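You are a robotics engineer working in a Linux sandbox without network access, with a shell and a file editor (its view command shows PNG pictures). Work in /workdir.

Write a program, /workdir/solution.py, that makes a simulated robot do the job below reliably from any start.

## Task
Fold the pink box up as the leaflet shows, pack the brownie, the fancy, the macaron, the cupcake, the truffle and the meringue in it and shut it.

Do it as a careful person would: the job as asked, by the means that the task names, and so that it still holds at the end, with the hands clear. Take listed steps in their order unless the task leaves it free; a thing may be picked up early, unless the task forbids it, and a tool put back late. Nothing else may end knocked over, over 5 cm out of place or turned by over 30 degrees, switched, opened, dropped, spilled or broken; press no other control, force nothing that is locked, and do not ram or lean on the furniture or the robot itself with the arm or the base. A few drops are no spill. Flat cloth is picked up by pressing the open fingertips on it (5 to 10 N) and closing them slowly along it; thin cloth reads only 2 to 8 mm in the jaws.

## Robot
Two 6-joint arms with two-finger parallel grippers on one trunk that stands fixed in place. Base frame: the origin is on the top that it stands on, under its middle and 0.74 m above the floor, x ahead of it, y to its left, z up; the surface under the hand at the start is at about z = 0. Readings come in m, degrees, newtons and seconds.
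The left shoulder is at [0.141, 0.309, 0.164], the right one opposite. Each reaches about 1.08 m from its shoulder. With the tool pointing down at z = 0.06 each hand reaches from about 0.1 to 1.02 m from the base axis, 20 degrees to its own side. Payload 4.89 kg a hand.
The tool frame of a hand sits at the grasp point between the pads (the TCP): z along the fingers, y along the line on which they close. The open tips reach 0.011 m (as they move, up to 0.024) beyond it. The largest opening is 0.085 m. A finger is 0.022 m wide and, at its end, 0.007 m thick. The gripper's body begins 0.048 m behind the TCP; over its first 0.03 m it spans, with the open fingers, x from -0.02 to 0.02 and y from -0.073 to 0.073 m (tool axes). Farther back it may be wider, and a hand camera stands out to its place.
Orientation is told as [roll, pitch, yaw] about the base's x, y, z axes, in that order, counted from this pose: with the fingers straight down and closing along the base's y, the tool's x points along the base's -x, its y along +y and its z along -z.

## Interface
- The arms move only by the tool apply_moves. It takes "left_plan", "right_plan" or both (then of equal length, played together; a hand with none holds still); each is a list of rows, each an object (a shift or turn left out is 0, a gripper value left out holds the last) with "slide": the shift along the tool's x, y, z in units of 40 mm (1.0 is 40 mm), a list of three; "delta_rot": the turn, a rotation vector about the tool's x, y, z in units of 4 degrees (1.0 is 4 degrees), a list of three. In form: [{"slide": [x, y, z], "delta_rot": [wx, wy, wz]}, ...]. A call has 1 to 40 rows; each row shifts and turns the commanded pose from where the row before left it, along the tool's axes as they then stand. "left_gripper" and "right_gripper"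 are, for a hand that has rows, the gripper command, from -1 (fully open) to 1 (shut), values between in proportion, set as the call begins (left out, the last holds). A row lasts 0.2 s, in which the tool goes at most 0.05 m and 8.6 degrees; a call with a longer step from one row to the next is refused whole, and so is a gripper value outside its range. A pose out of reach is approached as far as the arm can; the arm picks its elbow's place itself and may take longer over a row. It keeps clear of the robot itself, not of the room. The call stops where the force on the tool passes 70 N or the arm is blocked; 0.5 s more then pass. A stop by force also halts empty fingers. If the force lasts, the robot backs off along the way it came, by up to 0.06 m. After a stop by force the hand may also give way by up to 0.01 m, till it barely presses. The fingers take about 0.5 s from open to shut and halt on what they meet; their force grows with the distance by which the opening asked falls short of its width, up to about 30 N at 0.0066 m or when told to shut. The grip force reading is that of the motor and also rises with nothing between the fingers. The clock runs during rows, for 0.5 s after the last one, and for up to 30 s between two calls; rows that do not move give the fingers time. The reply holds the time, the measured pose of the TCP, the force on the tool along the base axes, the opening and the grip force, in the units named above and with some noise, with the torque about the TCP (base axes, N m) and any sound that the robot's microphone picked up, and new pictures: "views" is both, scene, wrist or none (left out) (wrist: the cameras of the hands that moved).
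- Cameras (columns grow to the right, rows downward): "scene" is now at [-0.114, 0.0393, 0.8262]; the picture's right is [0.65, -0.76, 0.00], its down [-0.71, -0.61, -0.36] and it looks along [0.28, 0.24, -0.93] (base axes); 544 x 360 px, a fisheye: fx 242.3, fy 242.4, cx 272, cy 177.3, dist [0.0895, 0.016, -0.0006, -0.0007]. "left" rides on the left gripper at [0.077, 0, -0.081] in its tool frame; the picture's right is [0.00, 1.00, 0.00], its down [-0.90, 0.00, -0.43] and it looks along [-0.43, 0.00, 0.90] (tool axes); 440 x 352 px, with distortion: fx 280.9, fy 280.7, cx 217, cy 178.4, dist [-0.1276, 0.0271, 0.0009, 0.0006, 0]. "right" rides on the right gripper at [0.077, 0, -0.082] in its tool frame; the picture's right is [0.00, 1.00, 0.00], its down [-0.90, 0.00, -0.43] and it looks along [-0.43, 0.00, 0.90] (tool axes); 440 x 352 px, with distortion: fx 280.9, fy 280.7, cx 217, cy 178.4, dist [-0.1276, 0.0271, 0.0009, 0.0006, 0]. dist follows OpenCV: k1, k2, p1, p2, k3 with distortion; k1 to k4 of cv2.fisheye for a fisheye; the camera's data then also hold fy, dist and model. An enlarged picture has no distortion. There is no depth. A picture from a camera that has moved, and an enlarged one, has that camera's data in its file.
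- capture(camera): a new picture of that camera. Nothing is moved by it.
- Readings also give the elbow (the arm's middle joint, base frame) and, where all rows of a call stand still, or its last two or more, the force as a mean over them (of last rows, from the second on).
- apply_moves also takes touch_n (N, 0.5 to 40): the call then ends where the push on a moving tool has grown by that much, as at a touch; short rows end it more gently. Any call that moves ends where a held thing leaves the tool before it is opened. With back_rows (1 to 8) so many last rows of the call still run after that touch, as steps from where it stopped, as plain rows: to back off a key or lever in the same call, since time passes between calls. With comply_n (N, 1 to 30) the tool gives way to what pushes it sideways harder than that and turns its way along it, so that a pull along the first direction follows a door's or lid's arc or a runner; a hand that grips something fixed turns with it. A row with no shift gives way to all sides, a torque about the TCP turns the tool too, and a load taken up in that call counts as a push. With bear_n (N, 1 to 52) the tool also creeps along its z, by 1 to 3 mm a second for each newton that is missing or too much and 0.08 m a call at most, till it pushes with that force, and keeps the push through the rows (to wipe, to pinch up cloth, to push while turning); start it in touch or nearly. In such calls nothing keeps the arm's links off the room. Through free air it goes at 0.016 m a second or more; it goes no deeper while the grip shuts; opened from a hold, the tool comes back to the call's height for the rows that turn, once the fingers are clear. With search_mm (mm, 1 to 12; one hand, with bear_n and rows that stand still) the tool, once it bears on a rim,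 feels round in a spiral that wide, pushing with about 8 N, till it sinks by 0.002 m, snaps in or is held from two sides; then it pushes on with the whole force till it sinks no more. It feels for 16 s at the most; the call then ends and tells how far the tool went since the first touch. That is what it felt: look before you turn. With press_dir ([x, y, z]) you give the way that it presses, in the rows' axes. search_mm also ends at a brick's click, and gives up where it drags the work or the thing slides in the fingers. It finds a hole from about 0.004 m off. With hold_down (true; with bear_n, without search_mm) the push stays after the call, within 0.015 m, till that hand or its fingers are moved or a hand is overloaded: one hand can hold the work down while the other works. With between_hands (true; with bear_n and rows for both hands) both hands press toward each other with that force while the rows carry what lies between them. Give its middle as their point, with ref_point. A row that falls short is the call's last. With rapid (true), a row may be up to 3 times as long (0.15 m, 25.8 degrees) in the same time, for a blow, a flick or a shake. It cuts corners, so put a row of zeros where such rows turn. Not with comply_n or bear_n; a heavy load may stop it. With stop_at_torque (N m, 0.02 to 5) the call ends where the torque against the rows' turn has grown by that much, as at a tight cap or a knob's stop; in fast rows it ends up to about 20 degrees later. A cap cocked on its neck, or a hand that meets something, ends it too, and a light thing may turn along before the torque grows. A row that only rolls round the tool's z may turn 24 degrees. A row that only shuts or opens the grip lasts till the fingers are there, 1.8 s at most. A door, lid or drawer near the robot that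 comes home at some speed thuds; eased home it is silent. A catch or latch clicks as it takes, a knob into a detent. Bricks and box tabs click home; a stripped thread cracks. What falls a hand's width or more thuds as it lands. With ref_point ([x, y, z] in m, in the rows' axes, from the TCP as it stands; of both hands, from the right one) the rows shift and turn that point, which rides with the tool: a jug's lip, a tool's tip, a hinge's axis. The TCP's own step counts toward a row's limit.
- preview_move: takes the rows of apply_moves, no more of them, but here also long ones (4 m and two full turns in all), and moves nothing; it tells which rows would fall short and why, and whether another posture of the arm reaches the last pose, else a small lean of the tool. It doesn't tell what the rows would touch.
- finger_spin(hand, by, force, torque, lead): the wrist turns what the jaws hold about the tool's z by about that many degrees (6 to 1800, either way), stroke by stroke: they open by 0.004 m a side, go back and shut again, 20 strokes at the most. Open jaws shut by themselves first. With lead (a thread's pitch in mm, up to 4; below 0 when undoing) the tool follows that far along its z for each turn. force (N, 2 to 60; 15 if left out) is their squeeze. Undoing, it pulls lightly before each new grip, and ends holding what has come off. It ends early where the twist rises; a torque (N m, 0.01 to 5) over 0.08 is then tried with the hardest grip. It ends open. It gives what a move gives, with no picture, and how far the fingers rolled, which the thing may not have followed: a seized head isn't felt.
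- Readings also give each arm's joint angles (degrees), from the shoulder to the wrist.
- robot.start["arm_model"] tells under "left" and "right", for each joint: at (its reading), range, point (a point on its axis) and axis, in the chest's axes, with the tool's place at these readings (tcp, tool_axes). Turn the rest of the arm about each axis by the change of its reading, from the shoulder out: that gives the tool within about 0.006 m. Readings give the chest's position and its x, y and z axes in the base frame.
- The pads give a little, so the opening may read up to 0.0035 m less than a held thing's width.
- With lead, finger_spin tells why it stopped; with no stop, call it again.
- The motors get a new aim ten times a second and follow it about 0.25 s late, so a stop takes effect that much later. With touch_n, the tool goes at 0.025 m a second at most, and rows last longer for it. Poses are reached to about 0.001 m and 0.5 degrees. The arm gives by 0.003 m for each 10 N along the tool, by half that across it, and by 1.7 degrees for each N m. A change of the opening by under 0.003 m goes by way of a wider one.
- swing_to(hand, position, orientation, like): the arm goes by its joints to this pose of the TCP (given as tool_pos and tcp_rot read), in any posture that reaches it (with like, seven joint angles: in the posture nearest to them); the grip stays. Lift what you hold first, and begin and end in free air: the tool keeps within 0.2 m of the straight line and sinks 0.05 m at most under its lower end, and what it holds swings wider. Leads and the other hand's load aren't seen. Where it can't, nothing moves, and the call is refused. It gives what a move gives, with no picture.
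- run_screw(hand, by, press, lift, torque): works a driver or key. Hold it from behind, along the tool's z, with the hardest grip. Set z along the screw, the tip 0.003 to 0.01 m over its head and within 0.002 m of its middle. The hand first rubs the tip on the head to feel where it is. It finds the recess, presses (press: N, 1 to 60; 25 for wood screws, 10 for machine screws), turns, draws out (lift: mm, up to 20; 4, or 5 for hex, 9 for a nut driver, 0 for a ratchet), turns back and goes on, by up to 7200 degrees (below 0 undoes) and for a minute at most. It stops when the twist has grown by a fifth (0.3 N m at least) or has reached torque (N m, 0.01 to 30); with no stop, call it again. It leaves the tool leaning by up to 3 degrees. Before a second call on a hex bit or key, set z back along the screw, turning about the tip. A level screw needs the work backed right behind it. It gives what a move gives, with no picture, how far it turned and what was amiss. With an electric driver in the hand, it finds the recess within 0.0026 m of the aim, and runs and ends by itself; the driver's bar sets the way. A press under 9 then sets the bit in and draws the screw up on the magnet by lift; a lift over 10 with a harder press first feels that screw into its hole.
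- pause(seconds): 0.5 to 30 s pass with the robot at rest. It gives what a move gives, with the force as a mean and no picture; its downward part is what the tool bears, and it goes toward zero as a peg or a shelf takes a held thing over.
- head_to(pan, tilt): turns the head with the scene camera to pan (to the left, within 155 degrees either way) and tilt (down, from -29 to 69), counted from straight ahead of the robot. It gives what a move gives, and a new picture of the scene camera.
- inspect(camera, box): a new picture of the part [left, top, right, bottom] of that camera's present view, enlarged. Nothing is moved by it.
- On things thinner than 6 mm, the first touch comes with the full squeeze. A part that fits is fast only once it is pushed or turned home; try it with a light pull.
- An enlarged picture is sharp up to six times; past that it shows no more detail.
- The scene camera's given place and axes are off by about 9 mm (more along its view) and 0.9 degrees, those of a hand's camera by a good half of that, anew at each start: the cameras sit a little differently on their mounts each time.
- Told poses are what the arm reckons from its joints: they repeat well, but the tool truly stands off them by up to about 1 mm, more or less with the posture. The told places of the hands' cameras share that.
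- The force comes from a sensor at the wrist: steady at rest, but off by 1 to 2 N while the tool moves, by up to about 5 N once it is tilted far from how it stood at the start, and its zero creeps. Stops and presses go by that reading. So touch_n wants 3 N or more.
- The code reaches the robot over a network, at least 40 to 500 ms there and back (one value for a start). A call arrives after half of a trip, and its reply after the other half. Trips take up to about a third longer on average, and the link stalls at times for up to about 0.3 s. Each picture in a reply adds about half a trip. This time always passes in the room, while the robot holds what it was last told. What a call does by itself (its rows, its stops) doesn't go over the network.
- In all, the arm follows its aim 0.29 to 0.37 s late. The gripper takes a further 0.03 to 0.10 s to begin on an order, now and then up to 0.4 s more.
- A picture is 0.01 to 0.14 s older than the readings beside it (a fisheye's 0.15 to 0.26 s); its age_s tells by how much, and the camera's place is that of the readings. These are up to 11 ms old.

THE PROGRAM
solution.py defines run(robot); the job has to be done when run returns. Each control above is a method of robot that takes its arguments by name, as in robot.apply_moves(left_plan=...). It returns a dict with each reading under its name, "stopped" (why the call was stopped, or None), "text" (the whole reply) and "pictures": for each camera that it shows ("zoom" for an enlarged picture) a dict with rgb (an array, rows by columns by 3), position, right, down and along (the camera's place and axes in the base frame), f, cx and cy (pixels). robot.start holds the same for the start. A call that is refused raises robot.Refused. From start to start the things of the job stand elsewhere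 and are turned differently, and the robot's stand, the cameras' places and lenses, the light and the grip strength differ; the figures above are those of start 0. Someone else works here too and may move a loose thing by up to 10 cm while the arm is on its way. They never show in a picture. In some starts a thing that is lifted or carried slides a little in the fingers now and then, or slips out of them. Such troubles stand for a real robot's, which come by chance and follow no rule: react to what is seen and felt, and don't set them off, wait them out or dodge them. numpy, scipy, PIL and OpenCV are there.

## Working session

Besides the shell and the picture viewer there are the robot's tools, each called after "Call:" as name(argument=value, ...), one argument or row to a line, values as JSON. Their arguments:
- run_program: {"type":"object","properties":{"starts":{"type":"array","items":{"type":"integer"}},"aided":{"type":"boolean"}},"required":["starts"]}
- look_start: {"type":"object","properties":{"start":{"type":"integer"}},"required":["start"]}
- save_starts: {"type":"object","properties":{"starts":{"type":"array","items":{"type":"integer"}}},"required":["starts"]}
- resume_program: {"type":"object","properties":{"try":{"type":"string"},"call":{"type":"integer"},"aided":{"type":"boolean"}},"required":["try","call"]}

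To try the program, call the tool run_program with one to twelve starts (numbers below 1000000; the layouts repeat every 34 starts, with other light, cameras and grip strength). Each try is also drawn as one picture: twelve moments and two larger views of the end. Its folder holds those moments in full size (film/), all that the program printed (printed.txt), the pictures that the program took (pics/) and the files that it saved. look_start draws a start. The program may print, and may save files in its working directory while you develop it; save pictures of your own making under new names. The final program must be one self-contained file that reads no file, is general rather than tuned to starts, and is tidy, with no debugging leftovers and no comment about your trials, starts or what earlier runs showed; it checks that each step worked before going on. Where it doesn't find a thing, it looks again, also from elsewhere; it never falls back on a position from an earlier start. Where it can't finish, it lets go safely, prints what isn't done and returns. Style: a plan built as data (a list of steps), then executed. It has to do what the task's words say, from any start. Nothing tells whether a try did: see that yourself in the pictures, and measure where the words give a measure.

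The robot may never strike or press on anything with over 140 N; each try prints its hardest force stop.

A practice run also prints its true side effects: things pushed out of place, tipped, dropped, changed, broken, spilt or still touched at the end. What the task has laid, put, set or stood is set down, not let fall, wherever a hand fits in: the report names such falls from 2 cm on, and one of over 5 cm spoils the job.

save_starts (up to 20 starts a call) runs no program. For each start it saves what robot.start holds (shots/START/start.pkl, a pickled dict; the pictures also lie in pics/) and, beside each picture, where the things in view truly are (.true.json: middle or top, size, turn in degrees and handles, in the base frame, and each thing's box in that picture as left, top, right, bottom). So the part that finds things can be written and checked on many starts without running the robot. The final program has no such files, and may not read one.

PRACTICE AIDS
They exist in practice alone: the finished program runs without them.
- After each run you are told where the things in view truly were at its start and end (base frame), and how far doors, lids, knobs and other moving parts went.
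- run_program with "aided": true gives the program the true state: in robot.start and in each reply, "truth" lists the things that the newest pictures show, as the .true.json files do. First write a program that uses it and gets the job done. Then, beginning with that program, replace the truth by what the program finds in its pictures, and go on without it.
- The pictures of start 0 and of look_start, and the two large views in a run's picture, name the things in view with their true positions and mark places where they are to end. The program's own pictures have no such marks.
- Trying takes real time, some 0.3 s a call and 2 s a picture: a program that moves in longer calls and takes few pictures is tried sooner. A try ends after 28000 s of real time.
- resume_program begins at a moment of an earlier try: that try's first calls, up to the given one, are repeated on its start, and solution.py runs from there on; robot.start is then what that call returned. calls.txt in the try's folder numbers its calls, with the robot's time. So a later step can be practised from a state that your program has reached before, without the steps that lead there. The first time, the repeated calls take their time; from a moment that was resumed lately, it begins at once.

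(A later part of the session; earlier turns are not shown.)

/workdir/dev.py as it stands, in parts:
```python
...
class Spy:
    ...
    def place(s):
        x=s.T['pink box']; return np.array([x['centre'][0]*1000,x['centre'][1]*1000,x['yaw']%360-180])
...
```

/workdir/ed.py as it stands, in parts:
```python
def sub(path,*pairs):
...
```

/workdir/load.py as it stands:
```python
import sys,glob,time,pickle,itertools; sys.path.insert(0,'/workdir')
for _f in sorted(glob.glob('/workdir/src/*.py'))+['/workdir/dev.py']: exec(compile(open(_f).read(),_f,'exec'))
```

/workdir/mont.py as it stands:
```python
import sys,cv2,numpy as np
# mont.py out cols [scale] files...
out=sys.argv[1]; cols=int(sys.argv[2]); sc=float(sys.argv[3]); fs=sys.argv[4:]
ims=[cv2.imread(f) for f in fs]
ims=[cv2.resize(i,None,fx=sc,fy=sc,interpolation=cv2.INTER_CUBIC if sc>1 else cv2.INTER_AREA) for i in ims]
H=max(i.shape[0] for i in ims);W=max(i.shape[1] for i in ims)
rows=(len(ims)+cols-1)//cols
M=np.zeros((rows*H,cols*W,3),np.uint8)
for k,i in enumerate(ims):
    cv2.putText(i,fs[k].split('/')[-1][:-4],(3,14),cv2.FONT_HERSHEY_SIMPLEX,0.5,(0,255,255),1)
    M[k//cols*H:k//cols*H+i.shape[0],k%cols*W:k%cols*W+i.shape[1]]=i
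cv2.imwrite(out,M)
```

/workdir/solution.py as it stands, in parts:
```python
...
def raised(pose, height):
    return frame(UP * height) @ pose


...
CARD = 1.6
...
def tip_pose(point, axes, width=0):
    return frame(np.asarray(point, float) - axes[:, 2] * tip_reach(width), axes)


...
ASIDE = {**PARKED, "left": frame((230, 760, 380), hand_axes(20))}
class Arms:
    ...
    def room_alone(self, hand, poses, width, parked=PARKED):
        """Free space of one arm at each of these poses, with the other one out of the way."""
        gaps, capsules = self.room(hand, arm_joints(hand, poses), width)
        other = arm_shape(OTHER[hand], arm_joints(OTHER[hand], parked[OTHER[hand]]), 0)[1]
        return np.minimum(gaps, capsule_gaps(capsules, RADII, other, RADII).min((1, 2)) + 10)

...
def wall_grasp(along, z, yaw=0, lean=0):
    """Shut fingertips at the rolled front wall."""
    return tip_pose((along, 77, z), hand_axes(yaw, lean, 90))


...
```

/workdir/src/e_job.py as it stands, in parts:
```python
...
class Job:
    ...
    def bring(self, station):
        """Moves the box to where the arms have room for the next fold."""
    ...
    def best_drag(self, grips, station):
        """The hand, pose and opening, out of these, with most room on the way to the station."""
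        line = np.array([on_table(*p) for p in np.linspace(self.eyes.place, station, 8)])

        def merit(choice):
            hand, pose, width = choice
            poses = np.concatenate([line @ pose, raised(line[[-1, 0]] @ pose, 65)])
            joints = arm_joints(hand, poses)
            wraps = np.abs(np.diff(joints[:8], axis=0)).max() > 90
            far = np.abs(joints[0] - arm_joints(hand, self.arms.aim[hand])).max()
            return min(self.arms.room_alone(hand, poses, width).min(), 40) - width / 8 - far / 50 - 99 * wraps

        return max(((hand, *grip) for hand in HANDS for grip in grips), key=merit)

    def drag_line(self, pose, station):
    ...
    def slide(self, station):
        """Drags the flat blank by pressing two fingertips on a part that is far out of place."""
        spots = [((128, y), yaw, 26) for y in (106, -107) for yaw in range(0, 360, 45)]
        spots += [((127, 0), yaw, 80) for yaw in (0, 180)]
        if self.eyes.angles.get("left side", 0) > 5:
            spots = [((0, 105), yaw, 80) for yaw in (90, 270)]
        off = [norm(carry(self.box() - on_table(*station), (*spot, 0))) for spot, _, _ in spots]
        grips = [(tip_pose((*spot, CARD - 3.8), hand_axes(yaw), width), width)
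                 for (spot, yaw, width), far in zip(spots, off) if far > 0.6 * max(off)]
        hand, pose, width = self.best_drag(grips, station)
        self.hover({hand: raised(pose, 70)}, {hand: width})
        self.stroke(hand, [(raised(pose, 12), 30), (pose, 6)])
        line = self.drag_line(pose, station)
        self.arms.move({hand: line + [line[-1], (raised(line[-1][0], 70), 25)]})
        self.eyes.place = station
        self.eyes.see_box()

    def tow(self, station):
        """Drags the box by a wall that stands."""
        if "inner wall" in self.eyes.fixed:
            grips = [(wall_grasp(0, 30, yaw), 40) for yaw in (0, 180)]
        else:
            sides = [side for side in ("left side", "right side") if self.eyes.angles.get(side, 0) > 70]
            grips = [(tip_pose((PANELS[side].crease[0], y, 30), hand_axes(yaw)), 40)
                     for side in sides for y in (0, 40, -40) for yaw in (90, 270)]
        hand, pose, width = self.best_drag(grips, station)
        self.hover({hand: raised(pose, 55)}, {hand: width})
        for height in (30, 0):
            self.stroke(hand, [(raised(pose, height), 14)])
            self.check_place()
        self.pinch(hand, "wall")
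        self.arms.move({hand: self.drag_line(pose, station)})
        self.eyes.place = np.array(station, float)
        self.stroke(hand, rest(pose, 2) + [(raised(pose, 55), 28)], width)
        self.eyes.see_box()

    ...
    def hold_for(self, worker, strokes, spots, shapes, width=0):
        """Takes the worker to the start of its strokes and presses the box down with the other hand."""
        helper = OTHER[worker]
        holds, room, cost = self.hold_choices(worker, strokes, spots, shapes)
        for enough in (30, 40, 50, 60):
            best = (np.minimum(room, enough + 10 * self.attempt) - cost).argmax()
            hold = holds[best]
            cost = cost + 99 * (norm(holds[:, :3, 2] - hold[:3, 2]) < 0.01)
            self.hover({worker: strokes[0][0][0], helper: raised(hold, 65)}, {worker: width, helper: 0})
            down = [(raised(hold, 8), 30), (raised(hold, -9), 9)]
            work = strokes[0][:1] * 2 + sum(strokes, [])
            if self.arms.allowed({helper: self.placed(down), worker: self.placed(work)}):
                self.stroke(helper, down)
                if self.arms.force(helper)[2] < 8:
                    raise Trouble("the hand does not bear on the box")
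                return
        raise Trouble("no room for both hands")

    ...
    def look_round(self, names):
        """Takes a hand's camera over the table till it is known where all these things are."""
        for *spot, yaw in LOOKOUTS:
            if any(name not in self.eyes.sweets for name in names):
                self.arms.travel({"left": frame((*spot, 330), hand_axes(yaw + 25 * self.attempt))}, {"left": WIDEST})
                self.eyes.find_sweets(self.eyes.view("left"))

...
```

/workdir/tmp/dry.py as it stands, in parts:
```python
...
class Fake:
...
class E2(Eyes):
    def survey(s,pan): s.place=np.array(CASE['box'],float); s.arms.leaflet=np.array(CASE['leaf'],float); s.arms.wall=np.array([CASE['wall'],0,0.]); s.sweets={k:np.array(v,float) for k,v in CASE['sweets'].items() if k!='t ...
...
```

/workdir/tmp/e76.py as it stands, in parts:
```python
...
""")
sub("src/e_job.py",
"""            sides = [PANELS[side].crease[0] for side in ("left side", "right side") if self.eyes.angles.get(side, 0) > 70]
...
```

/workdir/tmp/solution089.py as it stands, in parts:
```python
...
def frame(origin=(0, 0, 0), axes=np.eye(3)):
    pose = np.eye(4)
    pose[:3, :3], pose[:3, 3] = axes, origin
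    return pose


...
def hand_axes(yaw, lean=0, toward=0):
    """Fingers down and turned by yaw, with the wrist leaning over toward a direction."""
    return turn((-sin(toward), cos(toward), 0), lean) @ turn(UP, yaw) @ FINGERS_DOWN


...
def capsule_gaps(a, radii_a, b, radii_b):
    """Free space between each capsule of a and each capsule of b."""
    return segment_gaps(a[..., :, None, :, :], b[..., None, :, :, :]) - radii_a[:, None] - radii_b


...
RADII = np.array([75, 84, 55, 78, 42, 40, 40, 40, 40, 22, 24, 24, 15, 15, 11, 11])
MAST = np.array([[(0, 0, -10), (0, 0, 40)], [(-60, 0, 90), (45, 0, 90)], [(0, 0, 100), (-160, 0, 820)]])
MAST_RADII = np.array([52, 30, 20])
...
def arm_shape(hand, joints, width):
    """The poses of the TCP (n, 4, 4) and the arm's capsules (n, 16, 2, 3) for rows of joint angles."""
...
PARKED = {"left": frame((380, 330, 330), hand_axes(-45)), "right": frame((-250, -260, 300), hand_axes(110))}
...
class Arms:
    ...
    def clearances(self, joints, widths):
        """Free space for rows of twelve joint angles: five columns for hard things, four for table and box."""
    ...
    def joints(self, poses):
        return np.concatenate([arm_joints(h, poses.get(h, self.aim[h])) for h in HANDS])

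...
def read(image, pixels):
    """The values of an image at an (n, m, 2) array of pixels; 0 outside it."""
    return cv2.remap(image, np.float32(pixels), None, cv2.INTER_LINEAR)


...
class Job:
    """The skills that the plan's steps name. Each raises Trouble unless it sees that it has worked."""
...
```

View /workdir/tmp/m.png

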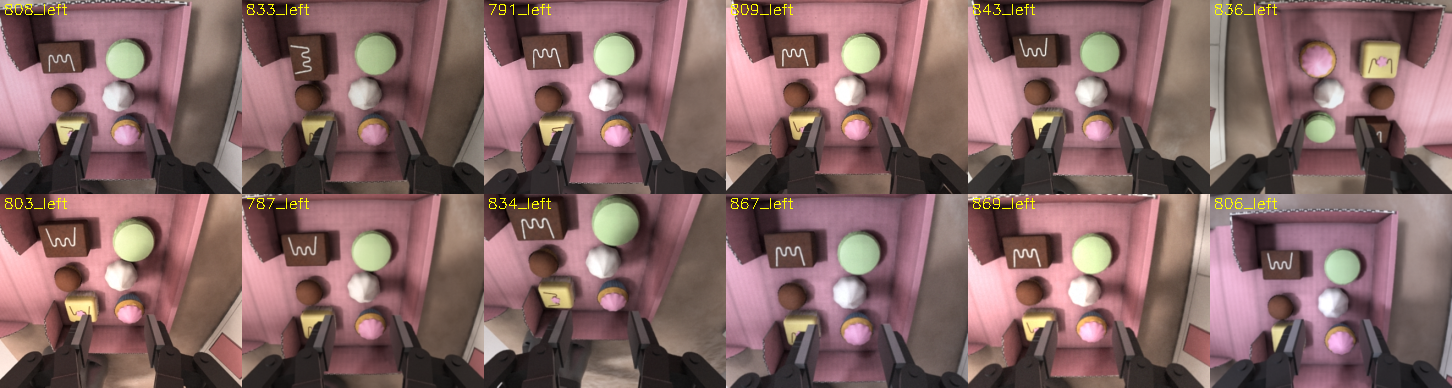

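```bash
cd /workdir && cat > tmp/dry3.py <<'E'
src=open('/workdir/tmp/dry.py').read().split('n=int(sys.argv')[0]
exec(src)
CASE=dict(box=(58,-181,-17.5),leaf=(342,-300,10),wall=620,sweets={}); job=Job(Fake(24)); job.eyes.survey(0); A=job.arms; A.worst=np.full(5,999.); A.rows=0
A.aim.update(PARKED); A.aim['left']=frame((207,-88,92),hand_axes(0)); A.width.update(left=26,right=0)
for z in (92,34,22):
    p=frame((147,-321,z),hand_axes(-107.5)); J=A.joints({'left':p}); print(z,J[:6],A.clearances(J,A.width)[0,:5])
    a=arm_shape('left',J[:6],26)[1]; b=arm_shape('right',J[6:],0)[1]; g=capsule_gaps(a,RADII,b,RADII)[0]; print(np.unravel_index(g.argmin(),g.shape),capsule_gaps(a[:,2:],RADII[2:],MAST,MAST_RADII).min())
E
python3 tmp/dry3.py; P=runs/089_start135/pics; ls $P | sed -n 28,56p | grep png | paste -sd' '; python3 mont.py tmp/m.png 4 0.7 $P/066_zoom.png $P/072_zoom.png $P/074_left.png $P/090_left.png; grep -h "preview:" runs/08[37]_*/printed.txt runs/076_*/printed.txt | sort | uniq -c | sort -rn | head -5
```

```text
92 [ 73.   40.1  73.2 113.3  90.  -34.5] [182.4  51.5 227.5  91.1  -0.7]
(np.int64(10), np.int64(0)) 44.522086205364985
34 [ 73.   43.8  76.1 119.8  90.  -34.5] [150.8  37.8 227.5  91.1  -0.8]
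(np.int64(10), np.int64(0)) 30.791453353038833
22 [ 73.   44.6  76.5 121.1  90.  -34.5] [144.3  34.9 227.5  91.1  -0.8]
(np.int64(10), np.int64(0)) 27.856455480071773
040_right.png 044_right.png 050_right.png 054_zoom.png 055_zoom.png 056_zoom.png 060_zoom.png 062_left.png 066_zoom.png 068_left.png 072_zoom.png 074_left.png 082_zoom.png 083_zoom.png 084_zoom.png
```

View /workdir/tmp/m.png

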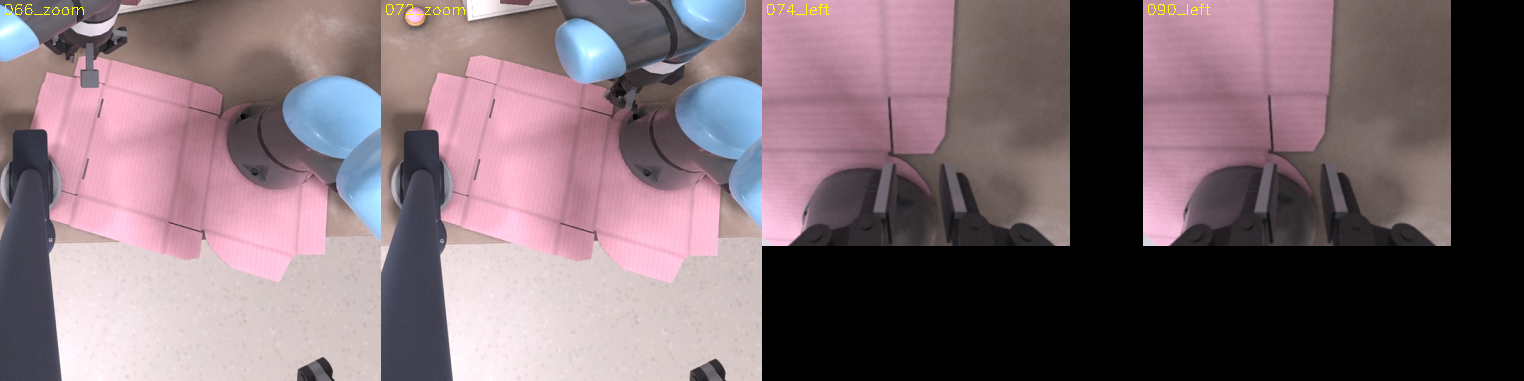

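```bash
cd /workdir && python3 - <<'E'
from ed import sub
sub("src/e_job.py",'''        """The hand, pose and opening, out of these, with most room on the way to the station."""''','''        """The hand, pose and opening with most room on the way, out of grips given as (pose, opening, cost)."""''',
"            hand, pose, width = choice\n","            hand, pose, width, cost = choice\n",
"""            return min(self.arms.room_alone(hand, poses, width).min(), 40) - width / 8 - far / 50 - 99 * wraps
""","""            room = min(self.arms.room_alone(hand, poses, width).min(), 40 + 10 * self.attempt)
            return room - cost - far / 50 - 99 * wraps
""",
"for grip in grips), key=merit)\n","for grip in grips), key=merit)[:3]\n",
'''        """Drags the flat blank by pressing two fingertips on a part that is far out of place."""''','''        """Drags the flat blank by pressing two fingertips on it, best on a part that is far out of place."""''',
"""        grips = [(tip_pose((*spot, CARD - 3.8), hand_axes(yaw), width), width)
                 for (spot, yaw, width), far in zip(spots, off) if far > 0.6 * max(off)]
""","""        grips = [(tip_pose((*spot, CARD - 3.8), hand_axes(yaw), width), width, width / 8 + 12 * (not far))
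                 for (spot, yaw, width), far in zip(spots, np.greater(off, 0.6 * max(off))) if far or width > 50]
""",
"(wall_grasp(0, 30, yaw), 40)","(wall_grasp(0, 30, yaw), 40, 0)",
"hand_axes(yaw)), 40)\n","hand_axes(yaw)), 40, 0)\n",
"(raised(hold, -9), 9)]","(raised(hold, -9), 3.5)]")
E
cat >> tmp/dry3.py <<'E'
_bd=Job.best_drag
def bd(s,g,st): r=_bd(s,g,st); print('   drag',r[0],r[1][:2,3],r[2],st); return r
Job.best_drag=bd; job.bring((80,-195,0)); print(A.worst)
for leaf,wall in (((294,143,0),590),((280,-250,-15),575),((370,-15,12),660)):
  A.leaflet=np.array(leaf,float); A.wall=np.array([wall,0,0.]); job.eyes.find_sweets=lambda p:0; job.eyes.view=lambda *a:0
  for job.attempt in range(5):
    A.worst[:]=999; A.aim.update(ASIDE); job.look_round(['truffle']); print(A.worst.min().round(),end=' ')
E
export OMP_NUM_THREADS=1; python3 tmp/dry3.py | tail -3; echo; timeout 200 python3 tmp/dry.py 24 | grep -c TROUBLE; ./mk.sh && python3 tmp/lint.py | grep -v "unused local"; awk 'length>120' solution.py; grep -n "#" solution.py | grep -v -- "----" | cut -c1-150
```

```text
   drag left [127.   0.] 80 [  80. -195.    0.]
[ 82.5  84.2 227.5  91.1  83.7]
29.0 18.0 37.0 34.0 39.0 29.0 18.0 28.0 32.0 29.0 59.0 18.0 59.0 59.0 59.0 
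0
built
unused globals ['p', 'run']
unused methods/attrs ['__init__']
unknown []
148:# The squeezes are how far past its width the jaws may be asked to shut, from the lightest to the
149:# most that it bears.
176:# Capsules: base, shoulder, upper arm, elbow, forearm, three of the wrist, then those of the hand.
264:FAST, SLOW = 48, 12  # mm in a row of 0.2 s
266:ELBOW_ROOM = 950  # how far to either side the arms may swing
281:        self.leaflet = None  # x, y and yaw of the middle of its front foot
282:        self.wall = None  # the same, for the wall behind the table
284:        self.clicks = 0  # heard so far
479:CREEP_TIME = 4.5  # a crease that is kept bent this long springs back less
743:    # The pink ends on the card's near face at a cut, but goes on round a crease.
861:# Logarithms of red over green, of blue over green and of brightness, each less that of the table.
868:# The tones that mark a thing out, those of its trimming and of glare, the radius of its corners,
869:# and its profile as pairs of a height and a share of its full width.
882:LIKELY, RECOGNISED, CERTAIN = 0.33, 0.48, 0.8  # merits of a sighting
996:# Parts of the table, by two corners. The last two count y from the thing that they are round.
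1009:        self.tables = {}  # the table's tone in each camera
1011:        self.place = None  # x, y and yaw of the box
1013:        self.worked = set()  # panels that a hand has been at
1014:        self.fixed = set()  # creases that are locked
1015:        self.sweets = {}  # x, y and yaw of each
1016:        self.slip = 0  # how far the held sweet has slid down in the fingers
1158:GRASP_HEIGHT = 2.5  # of the fingertips over what a sweet stands on
1159:FIRM, LIGHT, EMPTY = 0.75, 0.45, 0.25  # grips, in N, far below what dents a sweet
1161:            (100, 740, -90)]  # x, y and yaw of the left hand
1188:        self.gave_way = {name: [] for name in SWEETS}  # the yaws of grips that did not get firm
1190:    # -- moving about the box
1342:    # -- folding
1464:                # Tabs that hang over the floor are drawn down by the grip.
1507:    # -- the sweets
1599:        # Below this height the fingertips would crush a sweet that has just fallen.
1668:    # -- when something has gone wrong
```

Call:
run_program(
  starts=[169,138,139,140,141,142,143,144,145,146,147,148],
)

```text
start 169: the program ran to its end; ended at 1042 s after 834 calls; force stops 0; side effects: none; picture: runs/090_start169/film.png
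truly, at the start (base frame, m): pink box middle [0.074, -0.235, 0.001], turned 141.0 degrees; brownie middle [0.446, 0.124, 0.011], turned -106.0 degrees; pink box inside top [0.073, -0.236, 0.002], turned 141.0 degrees; macaron middle [0.376, 0.098, 0.012], turned -150.0 degrees; cupcake middle [0.314, 0.009, 0.018], turned 32.0 degrees; truffle middle [0.487, 0.302, 0.013], turned -36.0 degrees; meringue middle [0.508, 0.164, 0.016], turned 6.0 degrees; leaflet middle [0.44, -0.283, 0.133], turned -80.0 degrees; plug middle [0.25, 0.34, 0.014], turned -168.0 degrees
truly, at the end (base frame, m): plug middle [0.25, 0.34, 0.014], turned -168.0 degrees; pink box back wall middle [0.029, -0.196, 0.027], turned to 87.7 degrees (shut 90.0, open 0.0); pink box right back ear middle [0.033, -0.123, 0.027], turned to 89.5 degrees (shut 90.0, open 0.0); pink box lid middle [0.105, -0.196, 0.052], turned to 92.9 degrees (shut 90.0, open 0.0); pink box left lid wing middle [0.108, -0.294, 0.032], turned to 90.7 degrees (shut 90.0, open 0.0)
truly, parts that move: pink box right lid wing turns from 90 (shut) to 0 (open) degrees: 0 at the start, 0 to 158.8 on the way, 91.9 at the end; pink box right back ear turns from 90 (shut) to 0 (open) degrees: 0 at the start, -77.9 to 158.6 on the way, 89.5 at the end; pink box lid turns from 90 (shut) to 0 (open) degrees: -0 at the start, -0 to 92.9 on the way, 92.9 at the end; pink box right side turns from 90 (shut) to 0 (open) degrees: 0 at the start, 0 to 162.9 on the way, 90.2 at the end; pink box lid flap turns from 90 (shut) to 0 (open) degrees: 0 at the start, 0 to 101.3 on the way, 87 at the end; pink box back wall turns from 90 (shut) to 0 (open) degrees: -0 at the start, -0.7 to 90.5 on the way, 87.7 at the end; pink box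 left front ear turns from 90 (shut) to 0 (open) degrees: -0 at the start, -77.7 to 157.3 on the way, 90.1 at the end; pink box inner wall turns from 90 (shut) to 0 (open) degrees: -0 at the start, -0 to 97.1 on the way, 88.9 at the end
The box is folded, packed and shut.

start 138: the program ran to its end; ended at 1014 s after 816 calls; force stops 0; side effects: none; picture: runs/090_start138/film.png
truly, at the start (base frame, m): pink box middle [0.078, -0.175, 0.001], turned 167.0 degrees; brownie middle [0.433, 0.093, 0.011], turned -58.0 degrees; pink box inside top [0.078, -0.176, 0.002], turned 167.0 degrees; fancy middle [0.199, 0.126, 0.012], turned -144.0 degrees; macaron middle [0.354, -0.005, 0.012], turned 18.0 degrees; cupcake middle [0.296, 0.218, 0.018], turned 61.0 degrees; truffle middle [0.455, 0.395, 0.013], turned 105.0 degrees; meringue middle [0.472, 0.318, 0.016], turned -130.0 degrees; leaflet middle [0.414, -0.34, 0.133], turned -105.0 degrees; pink box left front ear middle [0.226, -0.101, 0.001], turned to -0.0 degrees (shut 90.0, open 0.0); plug middle [0.25, 0.34, 0.014], turned -168.0 degrees
truly, at the end (base frame, m): plug middle [0.25, 0.34, 0.014], turned -168.0 degrees; pink box left back ear middle [0.029, -0.267, 0.027], turned to 89.5 degrees (shut 90.0, open 0.0); pink box back wall middle [0.026, -0.194, 0.027], turned to 87.7 degrees (shut 90.0, open 0.0); pink box right back ear middle [0.029, -0.121, 0.027], turned to 89.5 degrees (shut 90.0, open 0.0); pink box lid middle [0.101, -0.194, 0.053], turned to 92.4 degrees (shut 90.0, open 0.0); pink box left lid wing middle [0.104, -0.291, 0.032], turned to 91.3 degrees (shut 90.0, open 0.0)
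truly, parts that move: pink box left front ear turns from 90 (shut) to 0 (open) degrees: -0 at the start, -76.2 to 158.5 on the way, 90.1 at the end; pink box right back ear turns from 90 (shut) to 0 (open) degrees: 0 at the start, -79.2 to 157.7 on the way, 89.5 at the end; pink box right lid wing turns from 90 (shut) to 0 (open) degrees: 0 at the start, 0 to 160.7 on the way, 92.9 at the end; pink box right side turns from 90 (shut) to 0 (open) degrees: 0 at the start, 0 to 163.3 on the way, 90.1 at the end; pink box lid turns from 90 (shut) to 0 (open) degrees: 0 at the start, -0.2 to 92.4 on the way, 92.4 at the end; pink box back wall turns from 90 (shut) to 0 (open) degrees: -0 at the start, -0.4 to 90.5 on the way, 87.7 at the end; pink box right front ear turns from 90 (shut) to 0 (open) degrees: -0 at the start, -77.4 to 158.1 on the way, 89.6 at the end; pink box lid flap turns from 90 (shut) to 0 (open) degrees: 0 at the start, 0 to 107.7 on the way, 87.4 at the end
The box is folded, packed and shut.

start 139: the program ran to its end; ended at 1269 s after 827 calls; force stops 0; side effects: none; picture: runs/090_start139/film.png
truly, at the start (base frame, m): pink box middle [0.152, -0.25, 0.001], turned 178.0 degrees; brownie middle [0.348, 0.095, 0.011], turned -62.0 degrees; pink box inside top [0.152, -0.251, 0.002], turned 178.0 degrees; fancy middle [0.019, 0.157, 0.012], turned -146.0 degrees; macaron middle [0.381, 0.004, 0.012], turned 34.0 degrees; cupcake middle [0.42, 0.401, 0.018], turned -161.0 degrees; meringue middle [0.462, 0.159, 0.016], turned -152.0 degrees; plug middle [0.25, 0.34, 0.014], turned -168.0 degrees; leaflet middle [0.443, -0.281, 0.133], turned -104.0 degrees; pink box left front ear middle [0.283, -0.149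, 0.001], turned to -0.0 degrees (shut 90.0, open 0.0)
truly, at the end (base frame, m): plug middle [0.25, 0.34, 0.014], turned -168.0 degrees; pink box left back ear middle [0.032, -0.268, 0.027], turned to 89.5 degrees (shut 90.0, open 0.0); pink box back wall middle [0.028, -0.195, 0.027], turned to 87.8 degrees (shut 90.0, open 0.0); pink box right back ear middle [0.031, -0.122, 0.027], turned to 89.5 degrees (shut 90.0, open 0.0); pink box lid middle [0.104, -0.195, 0.052], turned to 93.3 degrees (shut 90.0, open 0.0); pink box left lid wing middle [0.107, -0.292, 0.031], turned to 91.5 degrees (shut 90.0, open 0.0)
truly, parts that move: pink box left front ear turns from 90 (shut) to 0 (open) degrees: -0 at the start, -76.5 to 158.1 on the way, 90.2 at the end; pink box right side turns from 90 (shut) to 0 (open) degrees: 0 at the start, 0 to 163.3 on the way, 90.1 at the end; pink box right front ear turns from 90 (shut) to 0 (open) degrees: -0 at the start, -77.6 to 157.9 on the way, 89.6 at the end; pink box right back ear turns from 90 (shut) to 0 (open) degrees: 0 at the start, -79.3 to 158 on the way, 89.5 at the end; pink box inner wall turns from 90 (shut) to 0 (open) degrees: -0 at the start, -0 to 97.9 on the way, 88.5 at the end; pink box wall top turns from 90 (shut) to 0 (open) degrees: -0 at the start, -0.1 to 102 on the way, 90.7 at the end; pink box front wall turns from 90 (shut) to 0 (open) degrees: -0 at the start, -2.3 to 90.5 on the way, 89.5 at the end; pink box left side turns from 90 (shut) to 0 (open) degrees: 0 at the start, 0 to 162.9 on the way, 90.1 at the end
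The box is folded, packed and shut.

start 140: the program ran to its end; ended at 1279 s after 838 calls; force stops 0; side effects: none; picture: runs/090_start140/film.png
truly, at the start (base frame, m): pink box middle [0.136, -0.165, 0.001], turned 166.0 degrees; brownie middle [0.333, 0.246, 0.011], turned 86.0 degrees; pink box inside top [0.135, -0.167, 0.002], turned 166.0 degrees; fancy middle [0.064, 0.079, 0.012], turned -73.0 degrees; macaron middle [0.206, 0.279, 0.012], turned 124.0 degrees; cupcake middle [0.252, 0.131, 0.018], turned -58.0 degrees; truffle middle [0.475, 0.405, 0.013], turned -94.0 degrees; meringue middle [0.373, 0.431, 0.016], turned 157.0 degrees; leaflet middle [0.441, -0.117, 0.133], turned -90.0 degrees; pink box left front ear middle [0.285, -0.093, 0.001], turned to -0.0 degrees (shut 90.0, open 0.0); pink box inner wall middle [0.175, -0.008, 0.001], turned to -0.0 degrees (shut 90.0, open 0.0); pink box wall top middle [0.169, -0.035, 0.001], turned to -0.0 degrees (shut 90.0, open 0.0); pink box front wall middle [0.162, -0.063, 0.001], turned to -0.0 degrees (shut 90.0, open 0.0); pink box left side middle [0.259, -0.197, 0.001], turned to 0.0 degrees (shut 90.0, open 0.0); plug middle [0.25, 0.39, 0.014], turned -168.0 degrees
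truly, at the end (base frame, m): plug middle [0.25, 0.39, 0.014], turned -168.0 degrees; pink box left back ear middle [0.031, -0.267, 0.027], turned to 89.5 degrees (shut 90.0, open 0.0); pink box back wall middle [0.028, -0.194, 0.027], turned to 87.7 degrees (shut 90.0, open 0.0); pink box right back ear middle [0.032, -0.121, 0.027], turned to 89.5 degrees (shut 90.0, open 0.0); pink box lid middle [0.103, -0.194, 0.054], turned to 91.9 degrees (shut 90.0, open 0.0); pink box left lid wing middle [0.107, -0.291, 0.033], turned to 92.6 degrees (shut 90.0, open 0.0)
truly, parts that move: pink box left front ear turns from 90 (shut) to 0 (open) degrees: -0 at the start, -77.5 to 158.3 on the way, 90.1 at the end; pink box inner wall turns from 90 (shut) to 0 (open) degrees: -0 at the start, -0 to 99 on the way, 90 at the end; pink box wall top turns from 90 (shut) to 0 (open) degrees: -0 at the start, -0.2 to 100.6 on the way, 89.2 at the end; pink box front wall turns from 90 (shut) to 0 (open) degrees: -0 at the start, -3 to 90.5 on the way, 89.5 at the end; pink box left side turns from 90 (shut) to 0 (open) degrees: 0 at the start, 0 to 163.3 on the way, 90.2 at the end; pink box right lid wing turns from 90 (shut) to 0 (open) degrees: 0 at the start, 0 to 159.5 on the way, 92.7 at the end; pink box right back ear turns from 90 (shut) to 0 (open) degrees: 0 at the start, -80.2 to 158.7 on the way, 89.5 at the end; pink box right side turns from 90 (shut) to 0 (open) degrees: 0 at the start, 0 to 163.6 on the way, 89.9 at the end
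The box is folded, packed and shut.

start 141: the program ran to its end; ended at 967 s after 801 calls; force stops 0; side effects: none; picture: runs/090_start141/film.png
truly, at the start (base frame, m): pink box middle [0.153, -0.22, 0.001], turned -163.0 degrees; brownie middle [0.277, 0.119, 0.011], turned -112.0 degrees; pink box inside top [0.153, -0.221, 0.002], turned -163.0 degrees; fancy middle [0.079, 0.086, 0.012], turned 49.0 degrees; macaron middle [0.002, 0.201, 0.012], turned -130.0 degrees; cupcake middle [0.314, -0.002, 0.018], turned 120.0 degrees; truffle middle [0.55, 0.304, 0.013], turned 152.0 degrees; meringue middle [0.418, 0.326, 0.016], turned -57.0 degrees; leaflet middle [0.482, -0.302, 0.133], turned -98.0 degrees; pink box left side middle [0.274, -0.183, 0.001], turned to 0.0 degrees (shut 90.0, open 0.0); pink box left front ear middle [0.243, -0.081, 0.001], turned to -0.0 degrees (shut 90.0, open 0.0); pink box left back ear middle [0.305, -0.283, 0.001], turned to 0.0 degrees (shut 90.0, open 0.0); plug middle [0.25, 0.34, 0.014], turned -168.0 degrees; pink box left lid wing middle [0.327, -0.387, 0.001], turned to 0.0 degrees (shut 90.0, open 0.0); pink box front wall middle [0.122, -0.119, 0.001], turned to -0.0 degrees (shut 90.0, open 0.0); pink box wall top middle [0.114, -0.091, 0.001], turned to -0.0 degrees (shut 90.0, open 0.0)
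truly, at the end (base frame, m): plug middle [0.25, 0.34, 0.014], turned -168.0 degrees; pink box back wall middle [0.029, -0.195, 0.027], turned to 87.7 degrees (shut 90.0, open 0.0); pink box right back ear middle [0.031, -0.122, 0.027], turned to 89.5 degrees (shut 90.0, open 0.0); pink box lid middle [0.104, -0.195, 0.053], turned to 92.0 degrees (shut 90.0, open 0.0); pink box left lid wing middle [0.108, -0.291, 0.033], turned to 92.1 degrees (shut 90.0, open 0.0)
truly, parts that move: pink box left side turns from 90 (shut) to 0 (open) degrees: 0 at the start, 0 to 162.7 on the way, 90 at the end; pink box left front ear turns from 90 (shut) to 0 (open) degrees: -0 at the start, -75.7 to 158.2 on the way, 90.1 at the end; pink box left back ear turns from 90 (shut) to 0 (open) degrees: 0 at the start, -77.2 to 157.9 on the way, 89.5 at the end; pink box left lid wing turns from 90 (shut) to 0 (open) degrees: 0 at the start, 0 to 159.7 on the way, 92.1 at the end; pink box front wall turns from 90 (shut) to 0 (open) degrees: -0 at the start, -1.7 to 90.5 on the way, 89.5 at the end; pink box wall top turns from 90 (shut) to 0 (open) degrees: -0 at the start, -0 to 102 on the way, 88 at the end; pink box right front ear turns from 90 (shut) to 0 (open) degrees: -0 at the start, -77.3 to 157.6 on the way, 89.6 at the end; pink box right side turns from 90 (shut) to 0 (open) degrees: 0 at the start, 0 to 163.2 on the way, 90.2 at the end
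The box is folded, packed and shut.

start 142: the program ran to its end; ended at 1000 s after 816 calls; force stops 0; side effects: none; picture: runs/090_start142/film.png
truly, at the start (base frame, m): pink box middle [0.076, -0.219, 0.001], turned -154.0 degrees; brownie middle [0.033, 0.099, 0.011], turned 54.0 degrees; pink box inside top [0.076, -0.22, 0.002], turned -154.0 degrees; fancy middle [0.114, 0.216, 0.012], turned 127.0 degrees; macaron middle [0.373, 0.182, 0.012], turned 153.0 degrees; cupcake middle [0.179, 0.131, 0.018], turned 46.0 degrees; truffle middle [0.472, 0.347, 0.013], turned -87.0 degrees; meringue middle [0.515, 0.25, 0.016], turned 108.0 degrees; leaflet middle [0.435, -0.222, 0.133], turned -94.0 degrees; plug middle [0.25, 0.34, 0.014], turned -168.0 degrees
truly, at the end (base frame, m): plug middle [0.25, 0.34, 0.014], turned -168.0 degrees; pink box left back ear middle [0.032, -0.267, 0.027], turned to 89.5 degrees (shut 90.0, open 0.0); pink box back wall middle [0.029, -0.194, 0.027], turned to 87.7 degrees (shut 90.0, open 0.0); pink box right back ear middle [0.032, -0.121, 0.027], turned to 89.5 degrees (shut 90.0, open 0.0); pink box lid middle [0.104, -0.194, 0.052], turned to 92.8 degrees (shut 90.0, open 0.0); pink box left lid wing middle [0.107, -0.291, 0.032], turned to 92.1 degrees (shut 90.0, open 0.0)
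truly, parts that move: pink box right front ear turns from 90 (shut) to 0 (open) degrees: -0 at the start, -78.2 to 158.4 on the way, 89.6 at the end; pink box right side turns from 90 (shut) to 0 (open) degrees: 0 at the start, 0 to 163.5 on the way, 90 at the end; pink box front wall turns from 90 (shut) to 0 (open) degrees: -0 at the start, -2.5 to 90.5 on the way, 89.5 at the end; pink box wall top turns from 90 (shut) to 0 (open) degrees: -0 at the start, -0.1 to 100.9 on the way, 89.1 at the end; pink box inner wall turns from 90 (shut) to 0 (open) degrees: -0 at the start, -0 to 96.2 on the way, 90.2 at the end; pink box right back ear turns from 90 (shut) to 0 (open) degrees: 0 at the start, -80.1 to 158 on the way, 89.5 at the end; pink box left front ear turns from 90 (shut) to 0 (open) degrees: -0 at the start, -77.2 to 158.5 on the way, 90.2 at the end; pink box left side turns from 90 (shut) to 0 (open) degrees: 0 at the start, 0 to 163.2 on the way, 90.1 at the end
The box is folded, packed and shut.

start 143: the program ran to its end; ended at 1064 s after 831 calls; force stops 0; side effects: none; picture: runs/090_start143/film.png
truly, at the start (base frame, m): pink box middle [0.091, -0.235, 0.001], turned 144.0 degrees; brownie middle [0.343, 0.194, 0.011], turned -63.0 degrees; pink box inside top [0.091, -0.236, 0.002], turned 144.0 degrees; fancy middle [0.122, 0.15, 0.012], turned 151.0 degrees; macaron middle [0.212, 0.219, 0.012], turned -157.0 degrees; cupcake middle [0.447, 0.112, 0.018], turned -55.0 degrees; truffle middle [0.428, 0.236, 0.013], turned 84.0 degrees; meringue middle [0.351, 0.31, 0.016], turned 100.0 degrees; leaflet middle [0.43, -0.188, 0.133], turned -96.0 degrees; pink box left front ear middle [0.257, -0.225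, 0.001], turned to -0.0 degrees (shut 90.0, open 0.0); plug middle [0.25, 0.34, 0.014], turned -168.0 degrees; pink box inner wall middle [0.188, -0.105, 0.001], turned to -0.0 degrees (shut 90.0, open 0.0)
truly, at the end (base frame, m): plug middle [0.25, 0.34, 0.014], turned -168.0 degrees; pink box left back ear middle [0.03, -0.268, 0.027], turned to 89.5 degrees (shut 90.0, open 0.0); pink box back wall middle [0.026, -0.195, 0.027], turned to 87.7 degrees (shut 90.0, open 0.0); pink box right back ear middle [0.029, -0.122, 0.027], turned to 89.5 degrees (shut 90.0, open 0.0); pink box lid middle [0.101, -0.195, 0.053], turned to 92.3 degrees (shut 90.0, open 0.0); pink box left lid wing middle [0.106, -0.292, 0.033], turned to 90.7 degrees (shut 90.0, open 0.0)
truly, parts that move: pink box left front ear turns from 90 (shut) to 0 (open) degrees: -0 at the start, -76.1 to 158.8 on the way, 90.1 at the end; pink box inner wall turns from 90 (shut) to 0 (open) degrees: -0 at the start, -0 to 104.3 on the way, 91.3 at the end; pink box right lid wing turns from 90 (shut) to 0 (open) degrees: 0 at the start, 0 to 159 on the way, 91.9 at the end; pink box right back ear turns from 90 (shut) to 0 (open) degrees: 0 at the start, -77.6 to 158.1 on the way, 89.5 at the end; pink box right side turns from 90 (shut) to 0 (open) degrees: 0 at the start, 0 to 162.8 on the way, 89.4 at the end; pink box lid turns from 90 (shut) to 0 (open) degrees: -0 at the start, -0.3 to 92.3 on the way, 92.3 at the end; pink box lid flap turns from 90 (shut) to 0 (open) degrees: 0 at the start, 0 to 112.1 on the way, 87.5 at the end; pink box back wall turns from 90 (shut) to 0 (open) degrees: -0 at the start, -0.4 to 90.5 on the way, 87.7 at the end
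The box is folded, packed and shut.

start 144: the program ran to its end; ended at 1090 s after 796 calls; force stops 0; side effects: none; picture: runs/090_start144/film.png
truly, at the start (base frame, m): pink box middle [0.054, -0.177, 0.001], turned 173.0 degrees; brownie middle [0.112, 0.189, 0.011], turned 94.0 degrees; pink box inside top [0.054, -0.178, 0.002], turned 173.0 degrees; fancy middle [0.416, 0.036, 0.012], turned 150.0 degrees; macaron middle [0.286, 0.035, 0.012], turned -124.0 degrees; cupcake middle [0.571, 0.273, 0.018], turned 173.0 degrees; truffle middle [0.48, 0.365, 0.013], turned 57.0 degrees; meringue middle [0.393, 0.193, 0.016], turned -8.0 degrees; leaflet middle [0.446, -0.24, 0.133], turned -79.0 degrees; plug middle [0.25, 0.34, 0.014], turned -168.0 degrees; pink box left front ear middle [0.192, -0.086, 0.001], turned to -0.0 degrees (shut 90.0, open 0.0)
truly, at the end (base frame, m): plug middle [0.25, 0.34, 0.014], turned -168.0 degrees; pink box back wall middle [0.026, -0.195, 0.027], turned to 87.7 degrees (shut 90.0, open 0.0); pink box right back ear middle [0.029, -0.122, 0.027], turned to 89.5 degrees (shut 90.0, open 0.0); pink box lid middle [0.101, -0.195, 0.053], turned to 92.2 degrees (shut 90.0, open 0.0); pink box left lid wing middle [0.105, -0.292, 0.033], turned to 91.3 degrees (shut 90.0, open 0.0)
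truly, parts that move: pink box left front ear turns from 90 (shut) to 0 (open) degrees: -0 at the start, -76.8 to 158.8 on the way, 90.1 at the end; pink box right back ear turns from 90 (shut) to 0 (open) degrees: 0 at the start, -78.3 to 158.2 on the way, 89.5 at the end; pink box right lid wing turns from 90 (shut) to 0 (open) degrees: 0 at the start, 0 to 160.4 on the way, 93 at the end; pink box right side turns from 90 (shut) to 0 (open) degrees: 0 at the start, 0 to 163 on the way, 89.9 at the end; pink box right front ear turns from 90 (shut) to 0 (open) degrees: -0 at the start, -76.7 to 157.7 on the way, 89.6 at the end; pink box back wall turns from 90 (shut) to 0 (open) degrees: -0 at the start, -0.4 to 90.5 on the way, 87.7 at the end; pink box lid turns from 90 (shut) to 0 (open) degrees: 0 at the start, -0.1 to 92.2 on the way, 92.2 at the end; pink box front wall turns from 90 (shut) to 0 (open) degrees: -0 at the start, -4.7 to 90.5 on the way, 89.5 at the end
The box is folded, packed and shut.

start 145: the program ran to its end; ended at 1182 s after 824 calls; force stops 0; side effects: none; picture: runs/090_start145/film.png
truly, at the start (base frame, m): pink box middle [0.092, -0.216, 0.001], turned 142.0 degrees; brownie middle [0.374, 0.208, 0.011], turned -149.0 degrees; pink box inside top [0.091, -0.217, 0.002], turned 142.0 degrees; fancy middle [0.154, 0.236, 0.012], turned -97.0 degrees; macaron middle [0.294, 0.187, 0.012], turned 166.0 degrees; cupcake middle [0.345, 0.301, 0.018], turned -139.0 degrees; truffle middle [0.463, 0.442, 0.013], turned 104.0 degrees; meringue middle [0.483, 0.242, 0.016], turned 171.0 degrees; leaflet middle [0.405, -0.222, 0.133], turned -87.0 degrees; plug middle [0.2, 0.34, 0.014], turned -168.0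 degrees; pink box left front ear middle [0.258, -0.209, 0.001], turned to -0.0 degrees (shut 90.0, open 0.0); pink box inner wall middle [0.191, -0.088, 0.001], turned to -0.0 degrees (shut 90.0, open 0.0); pink box wall top middle [0.174, -0.11, 0.001], turned to -0.0 degrees (shut 90.0, open 0.0)
truly, at the end (base frame, m): plug middle [0.2, 0.34, 0.014], turned -168.0 degrees; pink box back wall middle [0.027, -0.195, 0.027], turned to 87.8 degrees (shut 90.0, open 0.0); pink box right back ear middle [0.03, -0.122, 0.027], turned to 89.5 degrees (shut 90.0, open 0.0); pink box lid middle [0.102, -0.195, 0.052], turned to 93.3 degrees (shut 90.0, open 0.0); pink box left lid wing middle [0.105, -0.291, 0.031], turned to 92.4 degrees (shut 90.0, open 0.0)
truly, parts that move: pink box left front ear turns from 90 (shut) to 0 (open) degrees: -0 at the start, -77.1 to 158.3 on the way, 90 at the end; pink box inner wall turns from 90 (shut) to 0 (open) degrees: -0 at the start, -0 to 97.2 on the way, 89.3 at the end; pink box wall top turns from 90 (shut) to 0 (open) degrees: -0 at the start, -0.4 to 102 on the way, 89.9 at the end; pink box right lid wing turns from 90 (shut) to 0 (open) degrees: 0 at the start, 0 to 161.2 on the way, 93.7 at the end; pink box right back ear turns from 90 (shut) to 0 (open) degrees: 0 at the start, -79.2 to 158.3 on the way, 89.5 at the end; pink box lid turns from 90 (shut) to 0 (open) degrees: 0 at the start, 0 to 93.3 on the way, 93.3 at the end; pink box lid flap turns from 90 (shut) to 0 (open) degrees: 0 at the start, 0 to 106.1 on the way, 86.6 at the end; pink box right side turns from 90 (shut) to 0 (open) degrees: 0 at the start, 0 to 163.3 on the way, 90.2 at the end
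The box is folded, packed and shut.

start 146: the program ran to its end; ended at 976 s after 789 calls; force stops 0; side effects: none; picture: runs/090_start146/film.png
truly, at the start (base frame, m): pink box middle [0.072, -0.18, 0.001], turned -170.0 degrees; brownie middle [0.48, 0.008, 0.011], turned -73.0 degrees; pink box inside top [0.072, -0.181, 0.002], turned -170.0 degrees; fancy middle [0.344, 0.028, 0.012], turned -136.0 degrees; macaron middle [0.202, 0.08, 0.012], turned 119.0 degrees; cupcake middle [0.196, 0.172, 0.018], turned 35.0 degrees; truffle middle [0.478, 0.221, 0.013], turned -1.0 degrees; meringue middle [0.408, 0.251, 0.016], turned -32.0 degrees; leaflet middle [0.421, -0.3, 0.133], turned -90.0 degrees; plug middle [0.25, 0.34, 0.014], turned -168.0 degrees; pink box left back ear middle [0.215, -0.262, 0.001], turned to 0.0 degrees (shut 90.0, open 0.0); pink box left side middle [0.197, -0.158, 0.001], turned to 0.0 degrees (shut 90.0, open 0.0); pink box left lid wing middle [0.224, -0.368, 0.001], turned to 0.0 degrees (shut 90.0, open 0.0)
truly, at the end (base frame, m): plug middle [0.25, 0.34, 0.014], turned -168.0 degrees; pink box left back ear middle [0.032, -0.269, 0.027], turned to 89.5 degrees (shut 90.0, open 0.0); pink box back wall middle [0.029, -0.196, 0.027], turned to 87.7 degrees (shut 90.0, open 0.0); pink box right back ear middle [0.032, -0.122, 0.027], turned to 89.5 degrees (shut 90.0, open 0.0); pink box lid middle [0.104, -0.196, 0.053], turned to 92.1 degrees (shut 90.0, open 0.0); pink box left lid wing middle [0.108, -0.293, 0.033], turned to 91.6 degrees (shut 90.0, open 0.0)
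truly, parts that move: pink box left back ear turns from 90 (shut) to 0 (open) degrees: 0 at the start, -76.4 to 158.4 on the way, 89.5 at the end; pink box left side turns from 90 (shut) to 0 (open) degrees: 0 at the start, 0 to 162.5 on the way, 90.3 at the end; pink box left lid wing turns from 90 (shut) to 0 (open) degrees: 0 at the start, 0 to 158.9 on the way, 91.6 at the end; pink box right side turns from 90 (shut) to 0 (open) degrees: 0 at the start, 0 to 163.2 on the way, 90.1 at the end; pink box right back ear turns from 90 (shut) to 0 (open) degrees: 0 at the start, -79 to 158.7 on the way, 89.5 at the end; pink box right front ear turns from 90 (shut) to 0 (open) degrees: -0 at the start, -77.3 to 157.5 on the way, 89.6 at the end; pink box right lid wing turns from 90 (shut) to 0 (open) degrees: 0 at the start, 0 to 158.5 on the way, 91.7 at the end; pink box left front ear turns from 90 (shut) to 0 (open) degrees: -0 at the start, -75.1 to 157.6 on the way, 90.1 at the end
The box is folded, packed and shut.

start 147: the program ran to its end; ended at 1041 s after 815 calls; force stops 0; side effects: none; picture: runs/090_start147/film.png
truly, at the start (base frame, m): pink box middle [0.102, -0.176, 0.001], turned -171.0 degrees; brownie middle [0.315, 0.255, 0.011], turned 32.0 degrees; pink box inside top [0.102, -0.177, 0.002], turned -171.0 degrees; fancy middle [0.079, 0.21, 0.012], turned 143.0 degrees; macaron middle [0.225, 0.05, 0.012], turned -107.0 degrees; cupcake middle [0.446, 0.087, 0.018], turned -100.0 degrees; truffle middle [0.5, 0.239, 0.013], turned -21.0 degrees; meringue middle [0.355, 0.428, 0.016], turned -75.0 degrees; leaflet middle [0.466, -0.183, 0.133], turned -84.0 degrees; plug middle [0.25, 0.34, 0.014],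 turned -168.0 degrees
truly, at the end (base frame, m): plug middle [0.25, 0.34, 0.014], turned -168.0 degrees; pink box back wall middle [0.029, -0.196, 0.027], turned to 87.7 degrees (shut 90.0, open 0.0); pink box right back ear middle [0.032, -0.122, 0.027], turned to 89.5 degrees (shut 90.0, open 0.0); pink box lid middle [0.104, -0.196, 0.053], turned to 92.1 degrees (shut 90.0, open 0.0); pink box left lid wing middle [0.108, -0.292, 0.033], turned to 91.9 degrees (shut 90.0, open 0.0)
truly, parts that move: pink box right side turns from 90 (shut) to 0 (open) degrees: 0 at the start, 0 to 163.4 on the way, 90.1 at the end; pink box right back ear turns from 90 (shut) to 0 (open) degrees: 0 at the start, -79.8 to 158.1 on the way, 89.5 at the end; pink box right front ear turns from 90 (shut) to 0 (open) degrees: -0 at the start, -78 to 157.7 on the way, 89.6 at the end; pink box right lid wing turns from 90 (shut) to 0 (open) degrees: 0 at the start, 0 to 160.4 on the way, 92.9 at the end; pink box left front ear turns from 90 (shut) to 0 (open) degrees: -0 at the start, -77 to 158.3 on the way, 90.2 at the end; pink box inner wall turns from 90 (shut) to 0 (open) degrees: -0 at the start, -0 to 104.8 on the way, 89.4 at the end; pink box wall top turns from 90 (shut) to 0 (open) degrees: -0 at the start, -0.1 to 102 on the way, 89.8 at the end; pink box front wall turns from 90 (shut) to 0 (open) degrees: -0 at the start, -1.6 to 90.5 on the way, 89.5 at the end
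The box is folded, packed and shut.

start 148: the program ran to its end; ended at 1007 s after 809 calls; force stops 0; side effects: none; picture: runs/090_start148/film.png
truly, at the start (base frame, m): pink box middle [0.053, -0.201, 0.001], turned 143.0 degrees; brownie middle [0.491, 0.07, 0.011], turned -133.0 degrees; pink box inside top [0.052, -0.202, 0.002], turned 143.0 degrees; fancy middle [0.054, 0.222, 0.012], turned -143.0 degrees; macaron middle [0.271, 0.167, 0.012], turned 96.0 degrees; cupcake middle [0.486, 0.461, 0.018], turned 132.0 degrees; truffle middle [0.375, 0.184, 0.013], turned 108.0 degrees; meringue middle [0.36, 0.376, 0.016], turned -93.0 degrees; leaflet middle [0.383, -0.267, 0.133], turned -96.0 degrees; pink box inner wall middle [0.151, -0.072, 0.001], turned to -0.0 degrees (shut 90.0, open 0.0); pink box left front ear middle [0.218, -0.193, 0.001], turned to -0.0 degrees (shut 90.0, open 0.0); pink box wall top middle [0.134, -0.094, 0.001], turned to -0.0 degrees (shut 90.0, open 0.0)
truly, at the end (base frame, m): plug middle [0.2, 0.39, 0.014], turned -168.0 degrees; pink box left back ear middle [0.03, -0.267, 0.027], turned to 89.5 degrees (shut 90.0, open 0.0); pink box back wall middle [0.027, -0.194, 0.027], turned to 87.7 degrees (shut 90.0, open 0.0); pink box right back ear middle [0.03, -0.121, 0.027], turned to 89.5 degrees (shut 90.0, open 0.0); pink box lid middle [0.102, -0.194, 0.052], turned to 92.7 degrees (shut 90.0, open 0.0); pink box left lid wing middle [0.105, -0.29, 0.032], turned to 92.3 degrees (shut 90.0, open 0.0)
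truly, parts that move: pink box inner wall turns from 90 (shut) to 0 (open) degrees: -0 at the start, -0 to 96.6 on the way, 89 at the end; pink box left front ear turns from 90 (shut) to 0 (open) degrees: -0 at the start, -77.8 to 157.6 on the way, 90 at the end; pink box wall top turns from 90 (shut) to 0 (open) degrees: -0 at the start, -0.6 to 101.4 on the way, 90.2 at the end; pink box right lid wing turns from 90 (shut) to 0 (open) degrees: 0 at the start, 0 to 162.3 on the way, 93.7 at the end; pink box right back ear turns from 90 (shut) to 0 (open) degrees: 0 at the start, -80 to 158.4 on the way, 89.5 at the end; pink box lid turns from 90 (shut) to 0 (open) degrees: 0 at the start, 0 to 92.7 on the way, 92.7 at the end; pink box lid flap turns from 90 (shut) to 0 (open) degrees: 0 at the start, 0 to 108.3 on the way, 87.1 at the end; pink box back wall turns from 90 (shut) to 0 (open) degrees: -0 at the start, -1.9 to 90.5 on the way, 87.7 at the end
The box is folded, packed and shut.
```

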